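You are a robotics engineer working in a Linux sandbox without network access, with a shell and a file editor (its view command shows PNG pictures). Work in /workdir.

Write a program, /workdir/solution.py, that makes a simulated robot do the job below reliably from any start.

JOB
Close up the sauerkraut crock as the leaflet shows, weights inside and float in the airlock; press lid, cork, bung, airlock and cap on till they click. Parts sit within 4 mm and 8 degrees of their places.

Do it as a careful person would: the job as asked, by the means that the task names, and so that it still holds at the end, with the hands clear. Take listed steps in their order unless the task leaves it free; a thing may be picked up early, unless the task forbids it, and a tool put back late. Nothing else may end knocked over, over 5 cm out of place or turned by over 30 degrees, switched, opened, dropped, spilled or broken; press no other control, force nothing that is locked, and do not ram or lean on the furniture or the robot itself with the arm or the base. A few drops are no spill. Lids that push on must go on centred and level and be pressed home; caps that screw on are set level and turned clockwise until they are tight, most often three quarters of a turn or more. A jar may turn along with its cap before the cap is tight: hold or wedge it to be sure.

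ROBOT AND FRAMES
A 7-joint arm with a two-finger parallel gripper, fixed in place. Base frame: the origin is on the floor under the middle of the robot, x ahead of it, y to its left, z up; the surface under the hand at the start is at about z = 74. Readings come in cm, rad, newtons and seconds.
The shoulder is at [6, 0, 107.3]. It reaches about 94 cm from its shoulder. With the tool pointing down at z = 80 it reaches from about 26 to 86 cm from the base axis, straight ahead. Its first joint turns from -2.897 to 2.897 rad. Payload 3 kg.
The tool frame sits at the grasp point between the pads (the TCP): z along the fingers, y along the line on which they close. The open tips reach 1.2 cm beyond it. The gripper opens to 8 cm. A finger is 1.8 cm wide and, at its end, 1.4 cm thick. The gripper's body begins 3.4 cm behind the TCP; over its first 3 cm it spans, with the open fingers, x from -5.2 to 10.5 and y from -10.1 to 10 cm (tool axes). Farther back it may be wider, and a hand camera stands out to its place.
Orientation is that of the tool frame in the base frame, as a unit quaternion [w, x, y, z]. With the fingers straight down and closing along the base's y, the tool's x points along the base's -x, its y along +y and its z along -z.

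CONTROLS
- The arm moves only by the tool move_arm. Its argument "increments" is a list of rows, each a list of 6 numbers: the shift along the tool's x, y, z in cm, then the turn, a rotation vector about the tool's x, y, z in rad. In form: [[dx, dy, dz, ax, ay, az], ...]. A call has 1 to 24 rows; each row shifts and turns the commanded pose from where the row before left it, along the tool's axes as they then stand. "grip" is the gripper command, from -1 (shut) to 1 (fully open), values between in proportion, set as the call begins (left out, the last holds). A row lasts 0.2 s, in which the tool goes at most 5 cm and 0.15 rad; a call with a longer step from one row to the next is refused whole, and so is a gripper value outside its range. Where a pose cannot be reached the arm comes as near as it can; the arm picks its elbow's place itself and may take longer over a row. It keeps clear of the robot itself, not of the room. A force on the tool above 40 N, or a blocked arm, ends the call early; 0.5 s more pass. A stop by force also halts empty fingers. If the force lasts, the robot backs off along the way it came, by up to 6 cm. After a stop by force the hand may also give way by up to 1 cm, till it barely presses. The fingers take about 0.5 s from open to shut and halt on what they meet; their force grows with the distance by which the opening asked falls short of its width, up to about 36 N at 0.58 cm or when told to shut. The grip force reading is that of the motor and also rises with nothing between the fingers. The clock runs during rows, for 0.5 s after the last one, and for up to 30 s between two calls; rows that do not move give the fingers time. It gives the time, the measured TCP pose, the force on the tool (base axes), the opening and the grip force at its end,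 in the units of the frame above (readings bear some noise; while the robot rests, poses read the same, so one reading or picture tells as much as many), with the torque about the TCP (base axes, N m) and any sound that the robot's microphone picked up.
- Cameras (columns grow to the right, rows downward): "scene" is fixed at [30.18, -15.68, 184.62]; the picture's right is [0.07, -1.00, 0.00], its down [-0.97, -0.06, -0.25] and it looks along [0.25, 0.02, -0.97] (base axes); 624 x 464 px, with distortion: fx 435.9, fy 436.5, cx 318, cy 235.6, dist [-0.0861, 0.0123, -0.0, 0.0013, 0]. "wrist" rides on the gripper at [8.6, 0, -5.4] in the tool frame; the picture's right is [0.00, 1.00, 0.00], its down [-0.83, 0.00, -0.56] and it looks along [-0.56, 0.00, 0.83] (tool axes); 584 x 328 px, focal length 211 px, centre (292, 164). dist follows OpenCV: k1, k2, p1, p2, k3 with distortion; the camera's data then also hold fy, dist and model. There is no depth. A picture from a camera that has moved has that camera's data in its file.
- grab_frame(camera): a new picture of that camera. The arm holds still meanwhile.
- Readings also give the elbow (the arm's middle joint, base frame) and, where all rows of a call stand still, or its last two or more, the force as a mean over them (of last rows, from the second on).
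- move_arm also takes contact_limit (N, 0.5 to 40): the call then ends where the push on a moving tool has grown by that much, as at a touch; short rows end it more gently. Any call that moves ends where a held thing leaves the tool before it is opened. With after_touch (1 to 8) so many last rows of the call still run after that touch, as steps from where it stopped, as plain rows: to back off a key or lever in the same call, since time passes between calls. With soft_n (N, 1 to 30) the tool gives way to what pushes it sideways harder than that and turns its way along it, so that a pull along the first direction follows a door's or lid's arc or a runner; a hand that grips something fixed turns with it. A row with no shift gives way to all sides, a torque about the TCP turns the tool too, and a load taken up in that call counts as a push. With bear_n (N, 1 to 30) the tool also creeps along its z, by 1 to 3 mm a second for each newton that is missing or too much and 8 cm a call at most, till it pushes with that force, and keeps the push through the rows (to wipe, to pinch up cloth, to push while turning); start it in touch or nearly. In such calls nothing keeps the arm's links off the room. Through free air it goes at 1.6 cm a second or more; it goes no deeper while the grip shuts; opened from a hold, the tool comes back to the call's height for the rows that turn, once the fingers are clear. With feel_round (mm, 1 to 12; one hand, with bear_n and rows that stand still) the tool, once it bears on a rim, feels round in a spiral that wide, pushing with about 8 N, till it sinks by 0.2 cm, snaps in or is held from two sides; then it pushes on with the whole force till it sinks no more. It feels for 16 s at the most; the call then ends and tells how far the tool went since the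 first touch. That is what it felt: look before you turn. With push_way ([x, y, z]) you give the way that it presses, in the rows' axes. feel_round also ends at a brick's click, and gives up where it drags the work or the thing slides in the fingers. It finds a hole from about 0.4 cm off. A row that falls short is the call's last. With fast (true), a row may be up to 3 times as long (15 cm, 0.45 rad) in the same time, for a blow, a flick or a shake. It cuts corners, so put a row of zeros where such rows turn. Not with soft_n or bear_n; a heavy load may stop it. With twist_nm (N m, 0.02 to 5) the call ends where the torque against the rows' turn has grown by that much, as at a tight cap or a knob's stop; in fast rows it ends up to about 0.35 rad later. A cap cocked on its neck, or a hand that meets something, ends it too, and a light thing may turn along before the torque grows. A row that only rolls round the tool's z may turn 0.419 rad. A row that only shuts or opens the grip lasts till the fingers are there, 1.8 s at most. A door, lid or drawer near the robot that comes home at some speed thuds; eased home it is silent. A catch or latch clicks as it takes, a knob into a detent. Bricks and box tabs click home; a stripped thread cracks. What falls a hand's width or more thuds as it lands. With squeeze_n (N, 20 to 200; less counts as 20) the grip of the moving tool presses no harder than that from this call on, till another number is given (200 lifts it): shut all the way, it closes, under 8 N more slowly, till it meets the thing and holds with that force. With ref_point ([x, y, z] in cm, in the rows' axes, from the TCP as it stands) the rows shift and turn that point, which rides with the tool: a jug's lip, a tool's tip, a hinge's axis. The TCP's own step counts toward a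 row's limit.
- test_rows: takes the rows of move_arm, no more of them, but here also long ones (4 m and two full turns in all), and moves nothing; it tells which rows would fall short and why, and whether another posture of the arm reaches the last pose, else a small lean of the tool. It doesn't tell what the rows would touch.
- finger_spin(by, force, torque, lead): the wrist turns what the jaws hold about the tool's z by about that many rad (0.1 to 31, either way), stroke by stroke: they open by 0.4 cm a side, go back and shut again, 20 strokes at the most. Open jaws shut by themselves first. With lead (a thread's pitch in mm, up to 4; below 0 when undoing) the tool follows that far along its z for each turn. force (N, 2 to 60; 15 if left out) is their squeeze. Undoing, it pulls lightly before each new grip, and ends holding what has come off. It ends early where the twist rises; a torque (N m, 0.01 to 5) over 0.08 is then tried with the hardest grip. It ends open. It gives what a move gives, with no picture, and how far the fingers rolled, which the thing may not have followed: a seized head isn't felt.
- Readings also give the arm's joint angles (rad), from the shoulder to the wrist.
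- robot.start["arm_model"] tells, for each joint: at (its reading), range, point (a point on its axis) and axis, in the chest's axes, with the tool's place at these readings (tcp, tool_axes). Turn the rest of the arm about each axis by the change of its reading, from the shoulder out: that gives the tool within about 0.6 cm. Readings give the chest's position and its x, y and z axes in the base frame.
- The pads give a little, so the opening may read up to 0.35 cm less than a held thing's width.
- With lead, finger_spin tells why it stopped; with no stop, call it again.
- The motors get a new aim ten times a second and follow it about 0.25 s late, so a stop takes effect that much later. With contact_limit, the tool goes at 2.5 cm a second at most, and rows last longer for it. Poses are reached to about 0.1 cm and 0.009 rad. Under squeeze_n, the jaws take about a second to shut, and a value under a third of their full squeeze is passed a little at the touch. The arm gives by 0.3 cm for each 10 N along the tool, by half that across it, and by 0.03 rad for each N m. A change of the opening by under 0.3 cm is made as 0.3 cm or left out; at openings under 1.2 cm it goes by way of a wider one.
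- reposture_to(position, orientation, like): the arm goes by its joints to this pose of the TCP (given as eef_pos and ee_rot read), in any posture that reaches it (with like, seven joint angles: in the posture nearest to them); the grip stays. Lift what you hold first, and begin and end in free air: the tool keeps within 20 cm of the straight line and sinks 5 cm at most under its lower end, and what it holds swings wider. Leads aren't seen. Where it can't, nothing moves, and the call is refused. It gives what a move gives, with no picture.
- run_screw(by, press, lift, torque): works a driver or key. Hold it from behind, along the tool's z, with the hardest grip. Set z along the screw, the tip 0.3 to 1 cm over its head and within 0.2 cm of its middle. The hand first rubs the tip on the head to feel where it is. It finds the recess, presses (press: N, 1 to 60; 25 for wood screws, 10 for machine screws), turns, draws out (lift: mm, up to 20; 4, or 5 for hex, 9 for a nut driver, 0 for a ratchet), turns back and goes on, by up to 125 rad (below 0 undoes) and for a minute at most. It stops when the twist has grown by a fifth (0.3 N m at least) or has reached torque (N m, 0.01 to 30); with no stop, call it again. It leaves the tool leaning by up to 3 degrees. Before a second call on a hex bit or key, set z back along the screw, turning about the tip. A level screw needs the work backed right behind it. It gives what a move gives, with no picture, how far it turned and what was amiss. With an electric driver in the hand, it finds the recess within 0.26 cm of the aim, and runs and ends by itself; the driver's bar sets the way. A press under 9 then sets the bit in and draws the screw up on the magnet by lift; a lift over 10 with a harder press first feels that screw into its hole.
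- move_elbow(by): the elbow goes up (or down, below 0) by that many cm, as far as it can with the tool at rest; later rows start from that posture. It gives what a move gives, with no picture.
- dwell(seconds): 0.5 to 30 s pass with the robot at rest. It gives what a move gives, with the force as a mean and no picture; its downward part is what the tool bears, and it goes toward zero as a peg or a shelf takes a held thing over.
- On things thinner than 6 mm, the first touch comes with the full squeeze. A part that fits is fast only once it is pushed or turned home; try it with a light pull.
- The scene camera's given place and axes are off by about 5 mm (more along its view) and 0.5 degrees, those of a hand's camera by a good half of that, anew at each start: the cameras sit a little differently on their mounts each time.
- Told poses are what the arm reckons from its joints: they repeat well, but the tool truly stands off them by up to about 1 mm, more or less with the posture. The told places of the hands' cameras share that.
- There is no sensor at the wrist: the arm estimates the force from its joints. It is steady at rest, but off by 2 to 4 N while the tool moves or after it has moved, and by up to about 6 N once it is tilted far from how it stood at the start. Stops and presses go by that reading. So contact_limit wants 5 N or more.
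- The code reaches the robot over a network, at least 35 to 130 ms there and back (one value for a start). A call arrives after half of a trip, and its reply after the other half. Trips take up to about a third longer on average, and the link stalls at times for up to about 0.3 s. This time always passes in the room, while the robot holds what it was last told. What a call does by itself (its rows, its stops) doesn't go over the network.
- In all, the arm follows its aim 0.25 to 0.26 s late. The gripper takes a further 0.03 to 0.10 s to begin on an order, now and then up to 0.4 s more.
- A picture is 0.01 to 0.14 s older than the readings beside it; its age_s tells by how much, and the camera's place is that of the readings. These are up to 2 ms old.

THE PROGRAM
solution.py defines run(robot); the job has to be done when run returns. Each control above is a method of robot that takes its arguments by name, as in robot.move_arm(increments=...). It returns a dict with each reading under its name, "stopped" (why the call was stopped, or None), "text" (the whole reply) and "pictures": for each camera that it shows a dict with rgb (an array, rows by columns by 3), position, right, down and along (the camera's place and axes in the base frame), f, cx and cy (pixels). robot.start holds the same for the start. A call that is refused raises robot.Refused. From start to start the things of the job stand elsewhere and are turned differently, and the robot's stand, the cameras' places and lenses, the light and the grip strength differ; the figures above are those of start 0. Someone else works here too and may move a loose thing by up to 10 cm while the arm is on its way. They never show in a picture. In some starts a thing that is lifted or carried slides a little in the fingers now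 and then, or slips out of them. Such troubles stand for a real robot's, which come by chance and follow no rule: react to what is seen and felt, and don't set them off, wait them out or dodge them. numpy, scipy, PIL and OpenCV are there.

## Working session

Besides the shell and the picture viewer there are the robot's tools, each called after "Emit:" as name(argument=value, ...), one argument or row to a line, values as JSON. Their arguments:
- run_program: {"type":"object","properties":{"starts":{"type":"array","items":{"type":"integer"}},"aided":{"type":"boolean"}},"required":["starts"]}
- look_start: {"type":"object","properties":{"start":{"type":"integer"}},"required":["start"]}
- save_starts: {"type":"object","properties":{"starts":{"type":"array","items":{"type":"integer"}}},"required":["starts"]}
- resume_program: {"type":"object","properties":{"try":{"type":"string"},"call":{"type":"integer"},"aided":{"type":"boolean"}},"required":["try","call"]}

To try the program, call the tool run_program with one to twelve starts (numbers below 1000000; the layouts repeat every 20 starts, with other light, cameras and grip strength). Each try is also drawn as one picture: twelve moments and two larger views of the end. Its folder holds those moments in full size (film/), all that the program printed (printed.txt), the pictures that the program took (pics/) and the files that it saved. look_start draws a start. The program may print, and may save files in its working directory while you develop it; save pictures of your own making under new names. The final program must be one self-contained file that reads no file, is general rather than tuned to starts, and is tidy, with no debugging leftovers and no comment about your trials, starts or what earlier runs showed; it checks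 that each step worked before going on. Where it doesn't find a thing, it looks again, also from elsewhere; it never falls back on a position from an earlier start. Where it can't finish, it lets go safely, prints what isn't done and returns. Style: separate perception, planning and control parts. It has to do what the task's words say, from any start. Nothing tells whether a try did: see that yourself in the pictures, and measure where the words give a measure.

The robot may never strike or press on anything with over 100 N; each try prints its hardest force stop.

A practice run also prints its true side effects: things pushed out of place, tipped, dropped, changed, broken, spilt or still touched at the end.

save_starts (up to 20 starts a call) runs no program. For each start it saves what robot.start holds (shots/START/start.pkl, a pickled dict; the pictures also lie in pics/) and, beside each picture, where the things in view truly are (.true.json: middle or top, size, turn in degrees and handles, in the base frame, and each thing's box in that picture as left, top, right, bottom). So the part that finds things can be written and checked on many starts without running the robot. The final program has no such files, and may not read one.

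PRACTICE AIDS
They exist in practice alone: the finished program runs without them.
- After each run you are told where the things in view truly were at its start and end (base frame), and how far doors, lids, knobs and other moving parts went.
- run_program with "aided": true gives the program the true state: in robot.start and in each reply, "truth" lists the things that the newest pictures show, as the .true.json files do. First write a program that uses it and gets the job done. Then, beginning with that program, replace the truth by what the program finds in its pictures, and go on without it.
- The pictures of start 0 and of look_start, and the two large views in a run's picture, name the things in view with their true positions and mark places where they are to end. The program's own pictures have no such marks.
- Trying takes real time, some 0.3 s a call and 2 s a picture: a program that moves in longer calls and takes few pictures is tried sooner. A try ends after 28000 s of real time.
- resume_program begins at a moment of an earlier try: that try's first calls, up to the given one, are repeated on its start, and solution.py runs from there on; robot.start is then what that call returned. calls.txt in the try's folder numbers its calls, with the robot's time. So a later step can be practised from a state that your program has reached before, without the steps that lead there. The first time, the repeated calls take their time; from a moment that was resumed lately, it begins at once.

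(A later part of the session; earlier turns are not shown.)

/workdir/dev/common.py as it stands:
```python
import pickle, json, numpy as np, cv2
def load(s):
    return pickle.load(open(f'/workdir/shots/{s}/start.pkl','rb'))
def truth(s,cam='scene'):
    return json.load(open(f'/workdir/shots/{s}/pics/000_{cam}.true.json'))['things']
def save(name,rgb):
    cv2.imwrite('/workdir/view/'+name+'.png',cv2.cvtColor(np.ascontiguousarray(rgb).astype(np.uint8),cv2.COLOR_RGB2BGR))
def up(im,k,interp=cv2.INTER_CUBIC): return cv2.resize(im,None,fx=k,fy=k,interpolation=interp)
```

```bash
cd /workdir; ls; ls src dev; cat src/00_head.py src/10_shapes.py
```

```text
dev
pics
runs
shots
solution.py
src
start0
view
dev:
cal1.pkl
cal1.py
col0.py
col1.py
colours.pkl
common.py
data.py
det0.py
det1.py
dimfit.pkl
dims.py
ex1.py
ex2.py
ex3.py
ex4.py
ex5.py
ex6.py
ex7.py
fing0.py
fing1.py
fit0.py
fitdims.py
fitdims2.py
gt.pkl
leaf0.py
leaf1.py
lib0.py
top0.py
v1.py
v2.py
x4lib.py

src:
00_head.py
10_shapes.py
15_parts.py
17_hand.py
20_view.py
25_fit.py
30_find.py
40_kin.py
"""Close a sauerkraut crock: plate, two weights, lid, cork, bung, airlock, float, cap.

Sections: geometry, part models, perception, planning, control, job.
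Lengths are in cm, angles in rad; a pose is a 4 x 4 matrix in the base frame.
"""
import functools
import itertools

import cv2
import numpy as np
from scipy import ndimage
from scipy.spatial.transform import Rotation

# ======================================================================================
# Geometry
# ======================================================================================

X, Y, Z = np.eye(3)
DEG = np.pi / 180
norm = np.linalg.norm


def unit(v):
    v = np.asarray(v, float)
    return v / (norm(v, axis=-1, keepdims=True) + 1e-12)


def rot(v):
    return cv2.Rodrigues(np.array(v, float))[0]


def rotvec(R):
    return Rotation.from_matrix(R).as_rotvec()


def pose(p=(0, 0, 0), R=None):
    T = np.eye(4)
    T[:3, 3] = p
    if R is not None:
        T[:3, :3] = R
    return T


def inv(T):
    return pose(-T[:3, :3].T @ T[:3, 3], T[:3, :3].T)


def apply(T, points):
    return np.asarray(points, float) @ T[:3, :3].T + T[:3, 3]


def shifted(T, by):
    return pose(T[:3, 3] + by, T[:3, :3])


def between(A, B, share):
    """The pose that lies the given share of the way from A to B."""
    turn = rotvec(A[:3, :3].T @ B[:3, :3])
    return pose(A[:3, 3] + share * (B[:3, 3] - A[:3, 3]), A[:3, :3] @ rot(share * turn))


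def apart(A, B):
    """Distance and angle between two poses."""
    return norm(A[:3, 3] - B[:3, 3]), norm(rotvec(A[:3, :3].T @ B[:3, :3]))


def heading(v):
    return float(np.arctan2(v[1], v[0]))


def level(angle):
    """The horizontal unit vector with that heading."""
    return np.array([np.cos(angle), np.sin(angle), 0.0])


def wrap(angle):
    return (angle + np.pi) % (2 * np.pi) - np.pi


def angle_between(a, b):
    return float(np.arccos(np.clip(unit(a) @ unit(b), -1, 1)))


def turn_onto(a, b):
    """The smallest rotation that takes direction a to direction b."""
    return rot(unit(np.cross(a, b)) * angle_between(a, b))


def tool_axes(yaw, pitch=0.0, roll=0.0):
    """Fingers down with the camera behind them along the heading yaw; pitch swings them forward."""
    return rot(yaw * Z) @ rot(-pitch * Y) @ rot(roll * X) @ np.diag([-1.0, 1.0, -1.0])


def box_corners(xs, ys, zs):
    return np.array(list(itertools.product(xs, ys, zs)), float)


def displacement(change, axes, pivot):
    """The motion that shifts along the axes and turns about the pivot by six numbers."""
    R = rot(axes @ change[3:])
    return pose(pivot + axes @ change[:3] - R @ pivot, R)


def grid(*ranges):
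    """Offsets from (half width, step) for x, y and z."""
    return box_corners(*(step * np.arange(-round(half / step), round(half / step) + 1) for half, step in ranges))


# ======================================================================================
# Part models
# ======================================================================================


class Section:
    """A polygon with a fast inside test; a thin skin counts as outside."""

    CELL = 0.02

    def __init__(self, polygon):
        polygon = np.asarray(polygon, float)
        self.low = polygon.min(0) - 5 * self.CELL
        cells = np.round((polygon - self.low) / self.CELL).astype(np.int32)
        grid = np.zeros(cells.max(0)[::-1] + 6, np.uint8)
        self.grid = cv2.erode(cv2.fillPoly(grid, [cells], 1), np.ones((5, 5), np.uint8)) > 0

    def contains(self, a, b):
        i = np.clip((a - self.low[0]) / self.CELL + 0.5, 0, self.grid.shape[1] - 1).astype(int)
        j = np.clip((b - self.low[1]) / self.CELL + 0.5, 0, self.grid.shape[0] - 1).astype(int)
        return self.grid[j, i]


def line_points(a, b, step):
    """Evenly spread points between a and b, and the line's direction at each."""
    a, b = np.asarray(a, float), np.asarray(b, float)
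    count = max(1, int(round(norm(b - a) / step)))
    points = a + (np.arange(count)[:, None] + 0.5) / count * (b - a)
    return points, np.tile(unit(b - a), (count, 1))


def ring_points(radius, height, step):
    angles = np.linspace(0, 2 * np.pi, max(12, int(2 * np.pi * radius / step)), endpoint=False)
    out = np.c_[np.cos(angles), np.sin(angles), 0 * angles]
    return radius * out + height * Z, np.cross(Z, out)


def joined(pairs):
    pairs = list(pairs) or [(np.zeros((0, 3)), np.zeros((0, 3)))]
    return np.vstack([p[0] for p in pairs]), np.vstack([p[1] for p in pairs])


class Lathe:
    """A solid of revolution. profile runs from the axis over the outside and back to the axis, as
    (radius, height); rims are the circles and sides the stretches that show as edges."""

    def __init__(self, profile, rims, sides=(), at=(0.0, 0.0)):
        self.profile, self.rims, self.sides = np.array(profile, float), rims, sides
        self.at = np.array([at[0], at[1], 0.0])
        self.section = Section(np.vstack([self.profile, self.profile[::-1] * [-1, 1]]))

    def contains(self, p):
        return self.section.contains(np.hypot(p[..., 0] - self.at[0], p[..., 1] - self.at[1]), p[..., 2])

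    def edges(self, eye, step):
        eye = eye - self.at
        found = [ring_points(r, z, step) for r, z in self.rims]
        for (r0, z0), (r1, z1) in self.sides:
            cosine = (r0 + (r1 - r0) * (eye[2] - z0) / (z1 - z0)) / (np.hypot(eye[0], eye[1]) + 1e-9)
            if abs(cosine) < 0.98:
                for sign in (-1, 1):
                    out = level(heading(eye) + sign * np.arccos(cosine))
                    found.append(line_points(r0 * out + z0 * Z, r1 * out + z1 * Z, step))
        points, tangents = joined(found)
        return points + self.at, tangents

    def surface(self, step):
        places = [p for a, b in zip(self.profile, self.profile[1:]) for p in line_points(a, b, step)[0]]
        return np.vstack([ring_points(r, z, step)[0] for r, z in places + list(self.profile)]) + self.at


class Prism:
    """An upright prism. corners are the polygon's points whose upright edges are sharp."""

    def __init__(self, polygon, low, high, corners=(), foot=True):
        self.polygon, self.low, self.high = np.array(polygon, float), low, high
        self.corners, self.foot = corners, foot
        self.section = Section(self.polygon)

    def contains(self, p):
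        inside = self.section.contains(p[..., 0], p[..., 1])
        return inside & (p[..., 2] > self.low - 0.01) & (p[..., 2] < self.high - 0.04)

    def border(self, height, step):
        loop = np.c_[self.polygon, np.full(len(self.polygon), height)]
        points, tangents = joined(line_points(a, b, 0.05) for a, b in zip(loop, np.roll(loop, -1, 0)))
        every = max(1, int(step / 0.05))
        return points[every // 2::every], tangents[every // 2::every]

    def edges(self, eye, step):
        found = [self.border(self.high, step)] + ([self.border(self.low, step)] if self.foot else [])
        found += [line_points((*self.polygon[i], self.low), (*self.polygon[i], self.high), step)
                  for i in self.corners]
        return joined(found)

    def surface(self, step):
        heights = np.linspace(self.low, self.high, 2 + int((self.high - self.low) / step))
        low, high = self.polygon.min(0), self.polygon.max(0)
        top = box_corners(np.arange(low[0] + step / 2, high[0], step),
                          np.arange(low[1] + step / 2, high[1], step), [self.high])
        top = top[self.section.contains(top[:, 0], top[:, 1])]
        return np.vstack([self.border(z, step)[0] for z in heights] + [top])


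class Shape:
    """A union of solids in a part's own frame: z is up when it is fitted, the origin at its foot."""

    def __init__(self, *solids, step=0.6):
        self.solids = solids
        self.points = np.vstack([s.surface(step) for s in solids])
        self.height = self.points[:, 2].max()
        self.middle = (self.points.min(0) + self.points.max(0)) / 2
        self.reach = norm(self.points - self.middle, axis=1).max()

    def contains(self, p):
        return np.any([s.contains(p) for s in self.solids], axis=0)

    def hides(self, points, eye):
        """Which of the points lie behind this shape as seen from eye (all in the shape's frame)."""
        way = unit(eye - points)
        nearest = np.sum((self.middle - points) * way, axis=1)
        chord = self.reach ** 2 - np.sum((points + nearest[:, None] * way - self.middle) ** 2, axis=1)
        first, last = (np.maximum(nearest + side * np.sqrt(np.maximum(chord, 0)), 0) for side in (-1, 1))
        hidden = last > first
        steps = first[hidden, None] + (last - first)[hidden, None] * np.linspace(0.08, 1, 48) ** 2
        hidden[hidden] = self.contains(points[hidden, None] + steps[..., None] * way[hidden, None]).any(axis=1)
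        return hidden

    def edges(self, eye, step):
        points, tangents = joined(s.edges(eye, step) for s in self.solids)
        seen = ~self.hides(points, eye)
        return points[seen], tangents[seen]


def rectangle(x0, x1, y0, y1):
    return [(x0, y0), (x1, y0), (x1, y1), (x0, y1)]


def half_disc(radius, notch, gap):
    """The outline of a weight: the part of a ring with y above gap."""
    arcs = [np.linspace(np.arcsin(gap / r), np.pi - np.arcsin(gap / r), n) for r, n in ((radius, 40), (notch, 10))]
    return [radius * level(a)[:2] for a in arcs[0]] + [notch * level(a)[:2] for a in arcs[1][::-1]]


def plug(foot, top, height, bore=0.0):
    """A tapered plug, narrow end down."""
    profile = [(bore, 0), (foot, 0), (top, height), (bore, height)]
    rims = [(foot, 0), (top, height)] + ([(bore, height)] if bore else [])
    return Lathe(profile, rims, [((foot, 0), (top, height))])


def collar(radius, bore, low, high, floor, at=(0.0, 0.0)):
    profile = [(0, floor - 0.2), (radius, floor - 0.2), (radius, high), (bore, high), (bore, floor), (0, floor)]
    return Lathe(profile, [(radius, high), (bore, high)], [((radius, low), (radius, high))], at)
```

```bash
cd /workdir; cat src/15_parts.py src/17_hand.py src/20_view.py src/25_fit.py
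```

```text
CROCK_HEIGHT, CABBAGE_HEIGHT = 12.0, 6.5
PLATE_THICKNESS, LID_PLUG = 0.6, 0.8
CORK_HOLE = (4.9, 0.0)
RIB_MIDDLE = 3.3

SHAPES = {
    "crock": Shape(Lathe([(0, 0), (7.2, 0), (7.35, 12), (6.4, 12), (6.4, 6.5), (0, 6.5)],
                         rims=[(7.2, 0), (7.35, 12), (6.4, 12), (6.4, 6.5)], sides=[((7.2, 0), (7.35, 12))])),
    "plate": Shape(Lathe([(0, 0), (6.1, 0), (6.1, 0.6), (0.9, 0.6), (0.9, 4.2), (0, 4.2)],
                         rims=[(6.1, 0), (6.1, 0.6), (0.9, 4.2)], sides=[((0.9, 0.6), (0.9, 4.2))])),
    "weight": Shape(Prism(half_disc(6.0, 1.2, 0.25), 0, 1.6, corners=(0, 39, 40, 49)),
                    Prism(rectangle(-0.6, 0.6, 1.7, 4.9), 1.6, 3.2, corners=range(4), foot=False)),
    "lid": Shape(Lathe([(0, 0), (6.3, 0), (6.3, 0.8), (7.6, 0.8), (7.6, 1.6), (0, 1.6)],
                       rims=[(7.6, 0.8), (7.6, 1.6)]),
                 collar(2.2, 1.22, 1.6, 3.6, 1.6), collar(1.4, 0.89, 1.6, 2.8, 1.6, CORK_HOLE)),
    "cork": Shape(plug(0.81, 1.05, 2.7)),
    "bung": Shape(plug(1.1, 1.3, 2.9, bore=0.5)),
    "airlock": Shape(Lathe([(0, 0), (0.45, 0), (0.45, 2.8), (1.8, 3.05), (1.8, 8), (0, 8)],
                           rims=[(0.45, 0), (1.8, 3.05), (1.8, 8)],
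                           sides=[((0.45, 0), (0.45, 2.8)), ((1.8, 3.05), (1.8, 8))])),
    "float": Shape(plug(1.1, 1.1, 3.0)),
    "cap": Shape(plug(2.15, 2.15, 1.3)),
    "stand": Shape(Prism(rectangle(-3.5, 3.5, -3.5, 3.5), 0, 2.6, corners=range(4))),
    "leaflet": Shape(Prism([(-9.65, 0), (9.65, 0), (5.45, 26.5)], -21, 21, corners=(0, 2)), step=1.0),
}

# Each part's colour against the table's: brightness, red over green, green over blue (logarithms).
TINTS = {"crock": (0.2, -0.33, -0.08), "plate": (0.67, -0.33, -0.29), "weight": (-0.45, 0.1, -0.05),
         "lid": (0.5, -0.19, -0.08), "cork": (0.2, -0.05, 0.01), "bung": (-0.4, 0.67, -0.04),
         "airlock": (0.35, -0.38, -0.3), "float": (0.72, -0.33, -0.29), "cap": (-0.15, 0.97, -0.24),
         "stand": (-0.45, 0.03, -0.12)}


def lying(kind, slope, height):
    """A round part on its side, its top toward x and its middle at that height over the origin."""
    R = rot((np.pi / 2 - slope) * Y)
    return pose(height * Z - R @ SHAPES[kind].middle, R)


def standing(kind):
    return pose(-SHAPES[kind].middle * [1, 1, 0])


# The ways in which each kind can rest on a table at height 0, the usual one first.
RESTS = {kind: [standing(kind)] for kind in SHAPES}
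RESTS["leaflet"] = [pose(R=rot(np.pi / 2 * X))]
RESTS["cork"].insert(0, lying("cork", 5 * DEG, 0.93))
RESTS["airlock"].insert(0, lying("airlock", 0, 1.8))
RESTS["bung"].append(lying("bung", 4 * DEG, 1.2))
RESTS["float"].append(lying("float", 0, 1.1))
TURNS_LOOK_ALIKE = {"crock", "plate", "cork", "bung", "airlock", "float", "cap"}


class Thing:
    """A part of some kind at a pose."""

    def __init__(self, kind, at):
        self.kind, self.shape, self.pose = kind, SHAPES[kind], at
        self.middle = apply(at, self.shape.middle)

    def moved(self, motion):
        return Thing(self.kind, motion @ self.pose)

    def turned(self, angle):
        return self.moved(displacement(np.r_[0, 0, 0, 0, 0, angle], np.eye(3), self.middle))

    @property
    def points(self):
        return apply(self.pose, self.shape.points)

    @property
    def has_heading(self):
        return self.kind not in TURNS_LOOK_ALIKE or abs(self.pose[2, 2]) < 0.98

    def hides(self, points, eye):
        back = inv(self.pose)
        return self.shape.hides(apply(back, points), apply(back, eye))


FINGER_BOXES = 6


def hand_boxes(opening):
    """The hand as boxes in the tool frame: (low corner, high corner), fingers first."""
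    half = opening / 2
    finger = [((-0.9, half, -0.9), (0.9, half + 1.45, 1.28)),
              ((-1.0, half + 0.7, -2.2), (1.0, half + 2.1, -0.9)),
              ((-1.1, half + 0.2, -3.4), (1.1, half + 2.7, -2.2))]
    other = [((a[0], -b[1], a[2]), (b[0], -a[1], b[2])) for a, b in finger]
    body = [((-3.0, -10.1, -4.5), (3.0, 10.1, -3.4)),
            ((-5.2, -10.1, -13.0), (5.2, 10.1, -4.5)),
            ((5.0, -3.0, -10.0), (9.8, 3.0, -4.9)),
            ((5.0, -3.0, -10.0), (11.0, 3.0, -6.3))]
    return np.array(finger + other + body)

# Sharp edges of a finger that the hand's camera sees, with y counted from the pad's face.
FINGER_EDGES = np.array([[(0.87, 0.2, 0.957), (0.87, 0.8, 0.957)], [(0.87, 1.08, 0.98), (0.87, 1.3, 0.98)],
                         [(0.896, 0.927, 0.8), (0.896, 0.935, -0.4)], [(0.886, 1.434, 0.8), (0.886, 1.443, -0.4)],
                         [(0.65, 0.798, -0.6), (-0.65, 0.793, -0.6)], [(-0.87, 0.2, -0.555), (-0.87, 0.7, -0.555)],
                         [(0.963, 1.634, -0.771), (0.963, 2.46, -2.052)]])


def finger_edges(opening):
    return joined(line_points(*((ends + opening / 2 * Y) * [1, side, 1]), 0.1)
                  for ends in FINGER_EDGES for side in (1, -1))

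# ======================================================================================
# Perception: pictures and edge fits
# ======================================================================================

OPPONENTS = np.array([[1 / 3, 1.3, 0], [1 / 3, -1.3, 0.9], [1 / 3, 0, -0.9]], np.float32)
BLACK_LEVEL = 15.0
FAINTEST_EDGE = 0.02


def sample(image, pixels):
    """The image's values at pixels (any shape ending in 2), interpolated."""
    flat = pixels.reshape(-1, 2).astype(np.float32)
    padded = np.resize(flat, (len(flat) // 512 + 1, 512, 2))
    values = cv2.remap(image, padded, None, cv2.INTER_LINEAR, borderMode=cv2.BORDER_REPLICATE)
    return values.reshape(-1, *image.shape[2:])[:len(flat)].reshape(pixels.shape[:-1] + image.shape[2:])


class View:
    """One picture of the hand's camera, with the pose and the opening of the hand."""

    def __init__(self, picture, tool, opening, mount):
        self.rgb = cv2.GaussianBlur(np.asarray(picture["rgb"], np.float32), (0, 0), 0.7) + BLACK_LEVEL
        self.focal, self.centre = picture["f"], np.array([picture["cx"], picture["cy"]]) - 0.5
        self.size = np.array(self.rgb.shape[1::-1])
        self.tool, self.opening = tool, opening
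        self.camera = tool @ mount
        self.colour = np.log(self.rgb) @ OPPONENTS
        self.grain = self.edge_directions()

    @property
    def eye(self):
        return self.camera[:3, 3]

    def edge_directions(self):
        """For each pixel the edge's normal as cosine and sine of twice its angle, times its strength."""
        smooth = cv2.GaussianBlur(self.colour, (0, 0), 0.6)
        dx, dy = (cv2.Sobel(smooth, -1, *order, scale=1 / 8) for order in ((1, 0), (0, 1)))
        xx, yy, xy = (dx * dx).sum(2), (dy * dy).sum(2), (dx * dy).sum(2)
        return np.dstack([xx - yy, 2 * xy]) / (xx + yy + 0.04 ** 2)[..., None]

    def project(self, points):
        local = apply(inv(self.camera), points)
        return self.focal * local[..., :2] / np.maximum(local[..., 2:], 0.1) + self.centre

    def frames(self, pixels):
        return np.all((pixels > 3) & (pixels < self.size - 4), axis=-1)

    def shows(self, points):
        """Which points lie in the picture and not behind a finger."""
        eye = apply(inv(self.tool), self.eye)
        way = apply(inv(self.tool), points) - eye
        shown = self.frames(self.project(points))
        for box in hand_boxes(self.opening)[:FINGER_BOXES]:
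            ends = (box + [[-0.1], [0.1]] - eye) / (way[..., None, :] + 1e-9)
            enter, leave = ends.min(axis=-2).max(axis=-1), ends.max(axis=-2).min(axis=-1)
            shown &= (enter > leave) | (enter > 1) | (leave < 0)
        return shown

    def past_fingers(self):
        """A mask of the pixels that no finger covers."""
        mask = np.ones(self.rgb.shape[:2], np.float32)
        for box in hand_boxes(self.opening)[:FINGER_BOXES]:
            corners = self.project(apply(self.tool, box_corners(*(box + [[-0.15], [0.15]]).T)))
            cv2.fillConvexPoly(mask, cv2.convexHull(np.round(corners).astype(np.int32)), 0)
        return mask

    def normals(self, points, tangents):
        """Pixels of edge points, and the edge's normal in the picture at each."""
        pixels = self.project(points)
        along = unit(self.project(points + 0.01 * tangents) - pixels)
        return pixels, np.stack([-along[:, 1], along[:, 0]], axis=1)

    def agreement(self, points, tangents, offsets):
        """For each offset, how well the shifted edge points lie along edges of the picture, summed."""
        nx, ny = self.normals(points, tangents)[1].T
        found = sample(self.grain, self.project(points + offsets[:, None]))
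        return found[..., 0] @ (nx * nx - ny * ny) + found[..., 1] @ (2 * nx * ny)

    def nearest_edges(self, pixels, normals, reach):
        """How far along each normal the likeliest edge lies, and its contrast."""
        steps = np.arange(-reach - 1, reach + 1.01, 0.5)
        line = pixels[:, None] + steps[:, None] * normals[:, None]
        beside = normals[:, None, ::-1] * [1, -1]
        profile = sum(sample(self.rgb, line + side * beside) for side in (-1, 0, 1))
        change = (profile[:, 2:] - profile[:, :-2]) / profile.mean(axis=1, keepdims=True)
        slope, steps = norm(change @ OPPONENTS, axis=2), steps[2:-2]
        before, here, after = slope[:, :-2], slope[:, 1:-1], slope[:, 2:]
        peaks = here * ((here >= after) & (here > before))
        best = np.arange(len(peaks)), (np.sqrt(peaks) * np.exp(-(steps / reach) ** 2)).argmax(axis=1)
        fine = (before - after)[best] / ((before + after - 2 * here)[best] - 1e-9)
        return steps[best[1]] + np.clip(fine / 4, -0.25, 0.25), peaks[best]

    def edge_terms(self, points, tangents, reach, axes, pivot):
        """For edge points: the way to the edges seen, its weight, and how a shift along the axes and a
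        turn about the pivot would move the points toward them."""
        pixels, normals = self.normals(points, tangents)
        gaps, contrast = self.nearest_edges(pixels, normals, reach)
        local = apply(inv(self.camera), points)
        pull = np.c_[normals, -np.sum(normals * local[:, :2], axis=1) / local[:, 2]] * self.focal / local[:, 2:]
        pull = pull @ self.camera[:3, :3].T
        weights = np.clip(contrast / FAINTEST_EDGE - 0.7, 0, 3) / 3
        return gaps, weights, np.c_[pull @ axes, np.cross(points - pivot, pull) @ axes]


def robust_step(terms, tolerance, spread, so_far):
    """The change of six pose numbers that closes the gaps, against their prior spread."""
    gaps, weights, slopes = (np.concatenate(part) for part in zip(*terms))
    slopes, step = slopes * spread, np.zeros(6)
    for _ in range(6):
        trust = weights / (1 + ((gaps - slopes @ step) / tolerance) ** 2)
        step = np.linalg.solve((slopes.T * trust) @ slopes + np.eye(6),
                               (slopes.T * trust) @ gaps - so_far / np.maximum(spread, 1e-9))
    return step * spread


def calibrate(views, mount):
    """The camera's true place on the hand, from where the views show the fingers."""
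    edges = [joined([(apply(v.tool, p), t @ v.tool[:3, :3].T)]) for v in views for p, t in [finger_edges(v.opening)]]
    offsets = grid((1.2, 0.1), (0.9, 0.1), (1.2, 0.1))
    fits = sum(v.agreement(p[::2], t[::2], offsets @ v.tool[:3, :3].T) for v, (p, t) in zip(views[:3], edges))
    change = np.r_[offsets[fits.argmax()], 0, 0, 0]
    spread = np.array([0.4, 0.4, 0.4, 0.005, 0.005, 0.005])
    for reach in (4, 3, 2, 2, 0):
        true_mount = inv(displacement(change, np.eye(3), np.zeros(3))) @ mount
        for view in views:
            view.camera = view.tool @ true_mount
        if reach:
            terms = [v.edge_terms(p, t, reach, v.tool[:3, :3], v.tool[:3, 3]) for v, (p, t) in zip(views, edges)]
            change += robust_step(terms, reach / 3, spread, change)
    return true_mount


ON_TABLE = np.array([2.0, 2.0, 0.05, 0.0, 0.0, 0.5])


def unhidden(points, view, others):
    shown = view.shows(points)
    for other in others:
        shown[shown] = ~other.hides(points[shown], view.eye)
    return shown


def seen_edges(thing, view, others, spacing=2.5):
    """Points, about spacing pixels apart, on those edges of the thing that the view can show."""
    step = spacing * norm(thing.middle - view.eye) / view.focal
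    points, tangents = thing.shape.edges(apply(inv(thing.pose), view.eye), step)
    points, tangents = apply(thing.pose, points), tangents @ thing.pose[:3, :3].T
    shown = unhidden(points, view, others)
    return points[shown], tangents[shown]


def clearest(thing, views, others, most):
    """The views that show most of the thing, nearest first."""
    points = thing.points[::max(1, len(thing.shape.points) // 60)]
    shares = np.array([unhidden(points, view, others).mean() for view in views])
    merit = shares ** 2 / np.array([norm(view.eye - thing.middle) for view in views])
    return [views[i] for i in np.argsort(-merit)[:most] if shares[i] > 0.3]


def scan(thing, views, others, offsets, angles=(0.0,)):
    """The thing shifted by that offset and turned by that angle at which its edges fit best."""
    best, best_fit = thing, -1.0
    for angle in angles:
        turned = thing.turned(angle)
        edges = [seen_edges(turned, view, others, 3.5) for view in views]
        fits = sum((v.agreement(p, t, offsets) for v, (p, t) in zip(views, edges) if len(p)), np.zeros(len(offsets)))
        fits /= sum(len(p) for p, _ in edges) + 10
        if fits.max() > best_fit:
            best, best_fit = turned.moved(pose(offsets[fits.argmax()])), fits.max()
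    return best


def refine(thing, views, others, spread=ON_TABLE, axes=np.eye(3), prior=None, reaches=(3, 2, 2)):
    """The thing drawn onto the edges in the views; spread is how far it may lie from prior."""
    prior = prior or thing
    for reach in reaches:
        edges = [(view, *seen_edges(thing, view, others)) for view in views]
        terms = [view.edge_terms(p, t, reach, axes, thing.middle) for view, p, t in edges if len(p)]
        if terms:
            turn = rotvec(thing.pose[:3, :3] @ prior.pose[:3, :3].T)
            so_far = np.r_[(thing.middle - prior.middle) @ axes, turn @ axes] * (spread > 0)
            thing = thing.moved(displacement(robust_step(terms, reach / 3, spread, so_far), axes, thing.middle))
    return thing


def support(thing, views, others):
    """How well the views bear out the thing's edges, from about 0 to 1."""
    edges = [seen_edges(thing, view, others) for view in views]
    total = sum(v.agreement(p, t, np.zeros((1, 3)))[0] for v, (p, t) in zip(views, edges) if len(p))
    return total / (sum(len(p) for p, _ in edges) + 10)
```

```bash
cd /workdir; cat src/30_find.py src/40_kin.py dev/data.py dev/det0.py dev/det1.py
```

```text
# ======================================================================================
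# Perception: finding things on the table
# ======================================================================================

TABLE = 74.0
TABLE_SPREAD = np.array([0.15, 0.035, 0.05])


def table_hue(views):
    """The commonest strong hue in the views."""
    hues = np.vstack([view.colour[::4, ::4, 1:].reshape(-1, 2) for view in views])
    counts, *borders = np.histogram2d(*hues.T, bins=100, range=[(-1, 1)] * 2, weights=np.sum(hues ** 2, axis=1))
    peak = np.unravel_index(ndimage.gaussian_filter(counts, 1.0).argmax(), counts.shape)
    rough = np.array([border[i] + 0.01 for border, i in zip(borders, peak)])
    return np.median(hues[norm(hues - rough, axis=1) < 0.08], axis=0)


def table_colour(view, hue):
    """The table's colour in one view."""
    colours = view.colour[::4, ::4].reshape(-1, 3)
    alike = norm(colours[:, 1:] - hue, axis=1) < 0.06
    return np.r_[np.median(colours[alike if alike.any() else slice(None), 0]), hue]


def outline(thing, view):
    """The thing's convex outline in a view, in pixels."""
    points = thing.points
    ahead = apply(inv(view.camera), points)[:, 2] > 2
    return cv2.convexHull(np.round(view.project(points[ahead])).astype(np.int32)) if ahead.any() else None


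class TopView:
    """A part of the table from above, put together from views."""

    CELL = 0.4

    def __init__(self, views, hue, middle, half_width):
        self.views, self.tables = views, [table_colour(view, hue) for view in views]
        steps = np.arange(-half_width, half_width, self.CELL)
        self.cells = box_corners(middle[0] + steps, middle[1] + steps, [TABLE]).reshape(len(steps), -1, 3)

    def layers(self, height, others):
        """For each view the colours against the table's at that height over the cells, and their weight."""
        points = self.cells + height * Z
        for view, table in zip(self.views, self.tables):
            free = view.past_fingers.copy()
            for hull in (outline(other, view) for other in others):
                if hull is not None:
                    cv2.polylines(cv2.fillConvexPoly(free, hull, 0), [hull], True, 0, 3)
            pixels = view.project(points)
            weight = sample(free, pixels) * view.frames(pixels) / np.sum((points - view.eye) ** 2, axis=2) ** 2
            yield sample(view.colour, pixels) - table, weight

    def bare(self):
        """The cells at which some view shows the table's own colour."""
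        shown = [(weight > 0) & (norm(colour[..., 1:] / TABLE_SPREAD[1:], axis=2) < 2.5)
                 for colour, weight in self.layers(0, [])]
        return ndimage.binary_opening(ndimage.binary_closing(np.any(shown, axis=0)), iterations=2)

    def blobs(self, thing, others, allowed, most):
        """Places where a patch of the thing's colour and size stands out, the clearest first."""
        points = thing.points
        height = 0.85 * points[:, 2].max() - 0.85 * TABLE if thing.kind == "crock" else thing.middle[2] - TABLE
        tint = np.array(TINTS[thing.kind]) / TABLE_SPREAD
        total, weights = 0, 1e-15
        for colour, weight in self.layers(height, others):
            share = (colour / TABLE_SPREAD) @ tint / (tint @ tint)
            total, weights = total + weight * np.clip(np.minimum(share, 3 - share), -0.5, 1.2), weights + weight
        seen = (weights > 1e-12).astype(float)
        radius = np.sqrt(cv2.contourArea(cv2.convexHull(points[:, :2].astype(np.float32))) / np.pi) / self.CELL
        inner, outer = (ndimage.gaussian_filter(total / weights, share * radius)
                        / (ndimage.gaussian_filter(seen, share * radius) + 0.1) for share in (0.55, 1.3))
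        contrast = (inner - outer) * seen
        peaks = (contrast == ndimage.maximum_filter(contrast, int(2 * radius) | 1)) & (contrast > 0.04) & allowed
        return self.cells[peaks][np.argsort(-contrast[peaks])[:most]]


def hull_of(cells):
    return cv2.convexHull(cells[:, :2].astype(np.float32))[:, 0]


def depth_within(hull, points):
    """How far points lie inside a convex polygon (below 0 outside)."""
    along = unit(np.roll(hull, -1, axis=0) - hull)
    inward = along[:, ::-1] * [-1, 1]
    return (points[..., :2] @ inward.T - np.sum(hull * inward, axis=1)).min(axis=-1)


def find_table(top):
    """The outline of the largest stretch of bare table."""
    labels, count = ndimage.label(top.bare())
    if not count:
        return None
    cells = top.cells[labels == np.bincount(labels[labels > 0]).argmax()]
    return cv2.approxPolyDP(hull_of(cells), 1.0, True)[:, 0]


def find_leaflet(top, shoulder):
    """The leaflet, by its straight foot with bare table ahead of it and beside it; or None."""
    bare, best_fit, best = top.bare().astype(np.float32), 0.6, None
    steps = np.arange(-64, 65) * top.CELL
    places = box_corners(steps, steps, [0]).reshape(len(steps), -1, 3)
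    for yaw in np.arange(-np.pi, np.pi, 3 * DEG):
        deep, wide = places @ level(yaw), np.abs(places @ level(yaw + np.pi / 2))
        paper = (deep > 0) & (deep < 3) & (wide < 21)
        ahead, beside = (deep < 0) & (deep > -2) & (wide < 21), (np.abs(deep - 1) < 2) & (np.abs(wide - 22) < 1)
        kernel = 0.6 * ahead / ahead.sum() + 0.4 * beside / beside.sum() - paper / paper.sum()
        fits = cv2.filter2D(bare, -1, kernel, borderType=cv2.BORDER_CONSTANT)
        fits *= unit(top.cells - shoulder) @ level(yaw) > 0.4
        if fits.max() > best_fit:
            foot = top.cells.reshape(-1, 3)[fits.argmax()]
            best_fit, best = fits.max(), pose(foot + 9.65 * level(yaw), rot(yaw * Z)) @ RESTS["leaflet"][0]
    return None if best is None else refine(Thing("leaflet", best), top.views, [], reaches=(5, 3))


def tint_error(thing, top, views, others):
    """How far the colour on the thing's surface is from that of its kind, in the view that comes closest."""
    errors = [np.inf]
    for view in views:
        points = thing.points[::max(1, len(thing.shape.points) // 150)]
        points = points[unhidden(points, view, others + [thing])]
        if len(points):
            pixels = view.project(0.85 * points + 0.15 * thing.middle)
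            tint = np.median(sample(view.colour, pixels), axis=0) - top.tables[top.views.index(view)]
            wanted = np.array(TINTS[thing.kind])
            errors.append(norm((tint - wanted) / (TABLE_SPREAD * [1.5, 1, 1] + 0.2 * np.abs(wanted))))
    return min(errors)


def find(kind, top, others, allowed):
    """The best match for a thing of that kind in the top view, and its support."""
    best, best_fit = None, 0.0
    for rest in RESTS[kind]:
        for place in top.blobs(Thing(kind, pose(TABLE * Z) @ rest), others, allowed, 4):
            thing = Thing(kind, pose(place) @ rest)
            views = clearest(thing, top.views, others, 3)
            half = 0.8 + 0.2 * thing.shape.reach
            angles = np.arange(0, 2 * np.pi, min(0.26, 0.9 / thing.shape.reach)) if thing.has_heading else [0.0]
            thing = scan(thing, views, others, grid((half, 0.3), (half, 0.3), (0, 1)), angles)
            thing = refine(thing, views, others)
            fit = support(thing, views, others)
            LOG.append((kind, thing, fit, tint_error(thing, top, views, others)))
            if fit > best_fit and LOG[-1][3] < 4:
                best, best_fit = thing, fit
    return best, best_fit

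LOG = []
# ======================================================================================
# Planning
# ======================================================================================


def turns(axis, angles):
    """Rotation matrices about one axis for many angles."""
    K = np.cross(np.eye(3), axis)
    return np.eye(3) + np.sin(angles)[:, None, None] * K + (1 - np.cos(angles))[:, None, None] * (K @ K)


class Kinematics:
    """Forward and inverse kinematics, for many postures at a time."""

    def __init__(self, start):
        model = start["arm_model"]
        chest = pose(start["chest position"], np.array(start["chest axes"]).T)
        self.home = np.array(model["at"])
        self.low, self.high = np.array(model["range"]).T
        self.points = apply(chest, model["point"])
        self.axes = unit(np.array(model["axis"]) @ chest[:3, :3].T)
        self.tool = chest @ pose(model["tcp"], Rotation.from_matrix(np.array(model["tool_axes"]).T).as_matrix())
        self.shoulder = self.points[0]

    def forward(self, q):
        """Tool poses, and a point on and the direction of each joint's axis."""
        R, t = np.tile(np.eye(3), (len(q), 1, 1)), np.zeros((len(q), 3))
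        points, axes = [], []
        for j in range(7):
            points.append(R @ self.points[j] + t)
            axes.append(R @ self.axes[j])
            R = R @ turns(self.axes[j], q[:, j] - self.home[j])
            t = points[-1] - R @ self.points[j]
        T = np.tile(np.eye(4), (len(q), 1, 1))
        T[:, :3, :3], T[:, :3, 3] = R, t
        return T @ self.tool, np.stack(points, 1), np.stack(axes, 1)

    def seeds(self, poses):
        """Elbow-up postures that face the poses."""
        q = np.tile([0.0, 0.4, 0.0, 1.8, 0.0, 0.9, 0.0], (len(poses), 1))
        wrist = poses[:, :3, 3] - 20 * poses[:, :3, 2] - self.shoulder
        q[:, 0] = np.arctan2(wrist[:, 1], wrist[:, 0])
        side = poses[:, :3, 1]
        middle = (self.low[6] + self.high[6]) / 2
        q[:, 6] = middle + wrap(q[:, 0] - np.arctan2(-side[:, 0], side[:, 1]) - middle)
        return np.clip(q, self.low + 0.1, self.high - 0.1)

    def inverse(self, poses, q=None, rounds=60):
        """Postures for the poses, with the elbow up and away from the limits; and which ones arrive."""
        poses = np.asarray(poses)
        q = self.seeds(poses) if q is None else np.array(np.broadcast_to(q, (len(poses), 7)))
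        for k in range(rounds + 1):
            T, points, axes = self.forward(q)
            turn = Rotation.from_matrix(poses[:, :3, :3] @ T[:, :3, :3].transpose(0, 2, 1)).as_rotvec()
            error = np.c_[(poses[:, :3, 3] - T[:, :3, 3]) / 30, turn]
            if k == rounds:
                return q, norm(error, axis=1) < 2e-3
            J = np.concatenate([np.cross(axes, T[:, None, :3, 3] - points) / 30, axes], axis=2)
            solver = J @ np.linalg.inv(J.transpose(0, 2, 1) @ J + 2e-3 * np.eye(6))
            wish = np.maximum(self.low + 0.4 - q, 0) - np.maximum(q - self.high + 0.4, 0)
            wish[:, 2] -= 0.5 * q[:, 2]
            wish *= 0.6 * (k < rounds - 12)
            step = wish + np.einsum("nij,nj->ni", solver, error - np.einsum("nij,ni->nj", J, wish))
            step *= np.minimum(1, 0.3 / (np.abs(step).max(axis=1, keepdims=True) + 1e-9))
            q = np.clip(q + step, self.low + 0.06, self.high - 0.06)

    def strain(self, q):
        """How awkward postures are: near a limit, stretched out, or with the elbow to the side."""
        room = np.minimum(q - self.low, self.high - q)
        return (np.sum((np.maximum(0.45 - room, 0) / 0.3) ** 2, axis=-1)
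                + (np.maximum(0.6 - q[..., 3], 0) / 0.3) ** 2 + 0.5 * q[..., 2] ** 2)


def box_distances(boxes, points):
    """Signed distance from each box to the nearest of the points."""
    if not len(points):
        return np.full(len(boxes), 9.0)
    out = np.abs(points[None] - boxes.mean(axis=1)[:, None]) - (boxes[:, 1] - boxes[:, 0])[:, None] / 2
    return (norm(np.maximum(out, 0), axis=2) + np.minimum(out.max(axis=2), 0)).min(axis=1)

import sys,glob,os,time; sys.path.insert(0,'/workdir/dev')
from common import *
for f in sorted(glob.glob('/workdir/src/*.py')): exec(compile(open(f).read(),f,'exec'))
np.set_printoptions(precision=3,suppress=True,linewidth=200)
NAMES={'sauerkraut crock':'crock','cabbage plate':'plate','crock weight':'weight','airlock float':'float','crock lid':'lid','cork':'cork','rubber bung':'bung','airlock':'airlock','airlock cap':'cap','airlock stand':'stand','leaflet':'leaflet'}
NOMINAL=pose([8.62,0,-5.44],np.array([[0,1,0],[-.8272,0,-.5619],[-.5619,0,.8272]]).T)
def survey_log(s): return pickle.load(open(glob.glob(f'/workdir/runs/01[12]_start{s}/log.pkl')[0],'rb'))
def truths(L):
    out={}
    for d in L:
        for t in d['truth'] or []: out[(NAMES[t['name']],round(t['centre'][0]),round(t['centre'][1]))]=t
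    return [(k[0],t) for k,t in out.items()]
def mk(d,mount): return View(d,pose(d['p'],d['R']),d['w'],mount)
def sheet(ims,n):
    ims=list(ims)
    while len(ims)%n: ims.append(0*ims[0])
    return np.vstack([np.hstack(ims[i:i+n]) for i in range(0,len(ims),n)])
def crop(view,P,k=300,mark=True,scale=0.65,gamma=0.8,least=12):
    uv=view.project(P); c=(uv.min(0)+uv.max(0))/2; r=max(least,(uv.max(0)-uv.min(0)).max()*scale)
    s=k/(2*r); M=np.array([[s,0,k/2-s*c[0]],[0,s,k/2-s*c[1]]])
    im=cv2.warpAffine((255*(np.clip(view.rgb-15,0,255)/255.)**gamma).astype(np.uint8),M,(k,k),flags=cv2.INTER_CUBIC)
    if mark:
        for u in uv@M[:,:2].T+M[:,2]: cv2.circle(im,tuple(int(round(v*16)) for v in u),14,(0,255,255),-1,cv2.LINE_AA,4)
    return im
def label(im,t): cv2.putText(im,t,(3,14),0,0.45,(0,0,0),3); cv2.putText(im,t,(3,14),0,0.45,(255,255,255),1); return im
from data import *
import data
cv2.setNumThreads(1)
GT=pickle.load(open('gt.pkl','rb')); ims=[]
ORDER=['crock','lid','plate','stand','weight','weight','airlock','cap','bung','float','cork']
def err(t,th):
    c=[Thing(n,T) for n,T in th if n==t.kind]; g=min(c,key=lambda g:norm(g.middle-t.middle))
    a=angle_between(g.pose[:3,2],t.pose[:3,2]) if t.kind in TURNS_LOOK_ALIKE else apart(g.pose,t.pose)[1]
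    if t.kind=='stand': a=abs(wrap(4*a))/4
    return norm(g.middle-t.middle),np.degrees(a)
res=[]
for s in map(int,sys.argv[2:]):
    L=survey_log(s); V=[mk(d,GT[s][0]) for d in L if d['tag'] in('start','survey')]
    t0=time.time(); top=TopView(V,table_hue(V),(40,15),85); hull=find_table(top); others=[find_leaflet(top,np.array([6,0,107.3]))]
    allowed=depth_within(hull,top.cells)>2; line=''
    for k in ORDER:
        LOG.clear(); t,f=find(k,top,others,allowed)
        for i,(kk,tt,ff,te) in enumerate(LOG): res.append((s,k,i,*err(tt,GT[s][1]),ff,te))
        if t is None: line+=f' {k}:NONE'; continue
        e=err(t,GT[s][1]); others.append(t)
        if e[0]>.3 or e[1]>6: line+=f' {k}:{e[0]:.1f}cm/{e[1]:.0f}deg({f:.2f})'
    print(s,round(time.time()-t0),line,flush=True)
pickle.dump(res,open(sys.argv[1],'wb'))
import pickle,numpy as np
R=pickle.load(open('/tmp/a.pkl','rb'))+pickle.load(open('/tmp/b.pkl','rb'))
np.set_printoptions(precision=2,suppress=True,linewidth=220)
for k in dict.fromkeys(r[1] for r in R):
    a=np.array([(r[0],)+r[2:] for r in R if r[1]==k]); good=(a[:,2]<.5)&(a[:,3]<12); far=a[:,2]>3; mid=~good&~far
    g=a[good]; b=a[far]; b=b[np.argsort(-b[:,4])[:5]]; m=a[mid]; m=m[np.argsort(-m[:,4])[:3]]
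    print(k,'n',len(g),'rank max',g[:,1].max(),'err',np.percentile(g[:,2],[50,100]),'deg',np.percentile(g[:,3],[50,100]),'fit',np.percentile(g[:,4],[0,10,50]),'tint',np.percentile(g[:,5],[50,90,100]))
    print('     false',b[:,4],b[:,5],'  wrong pose',m[:,4])
```

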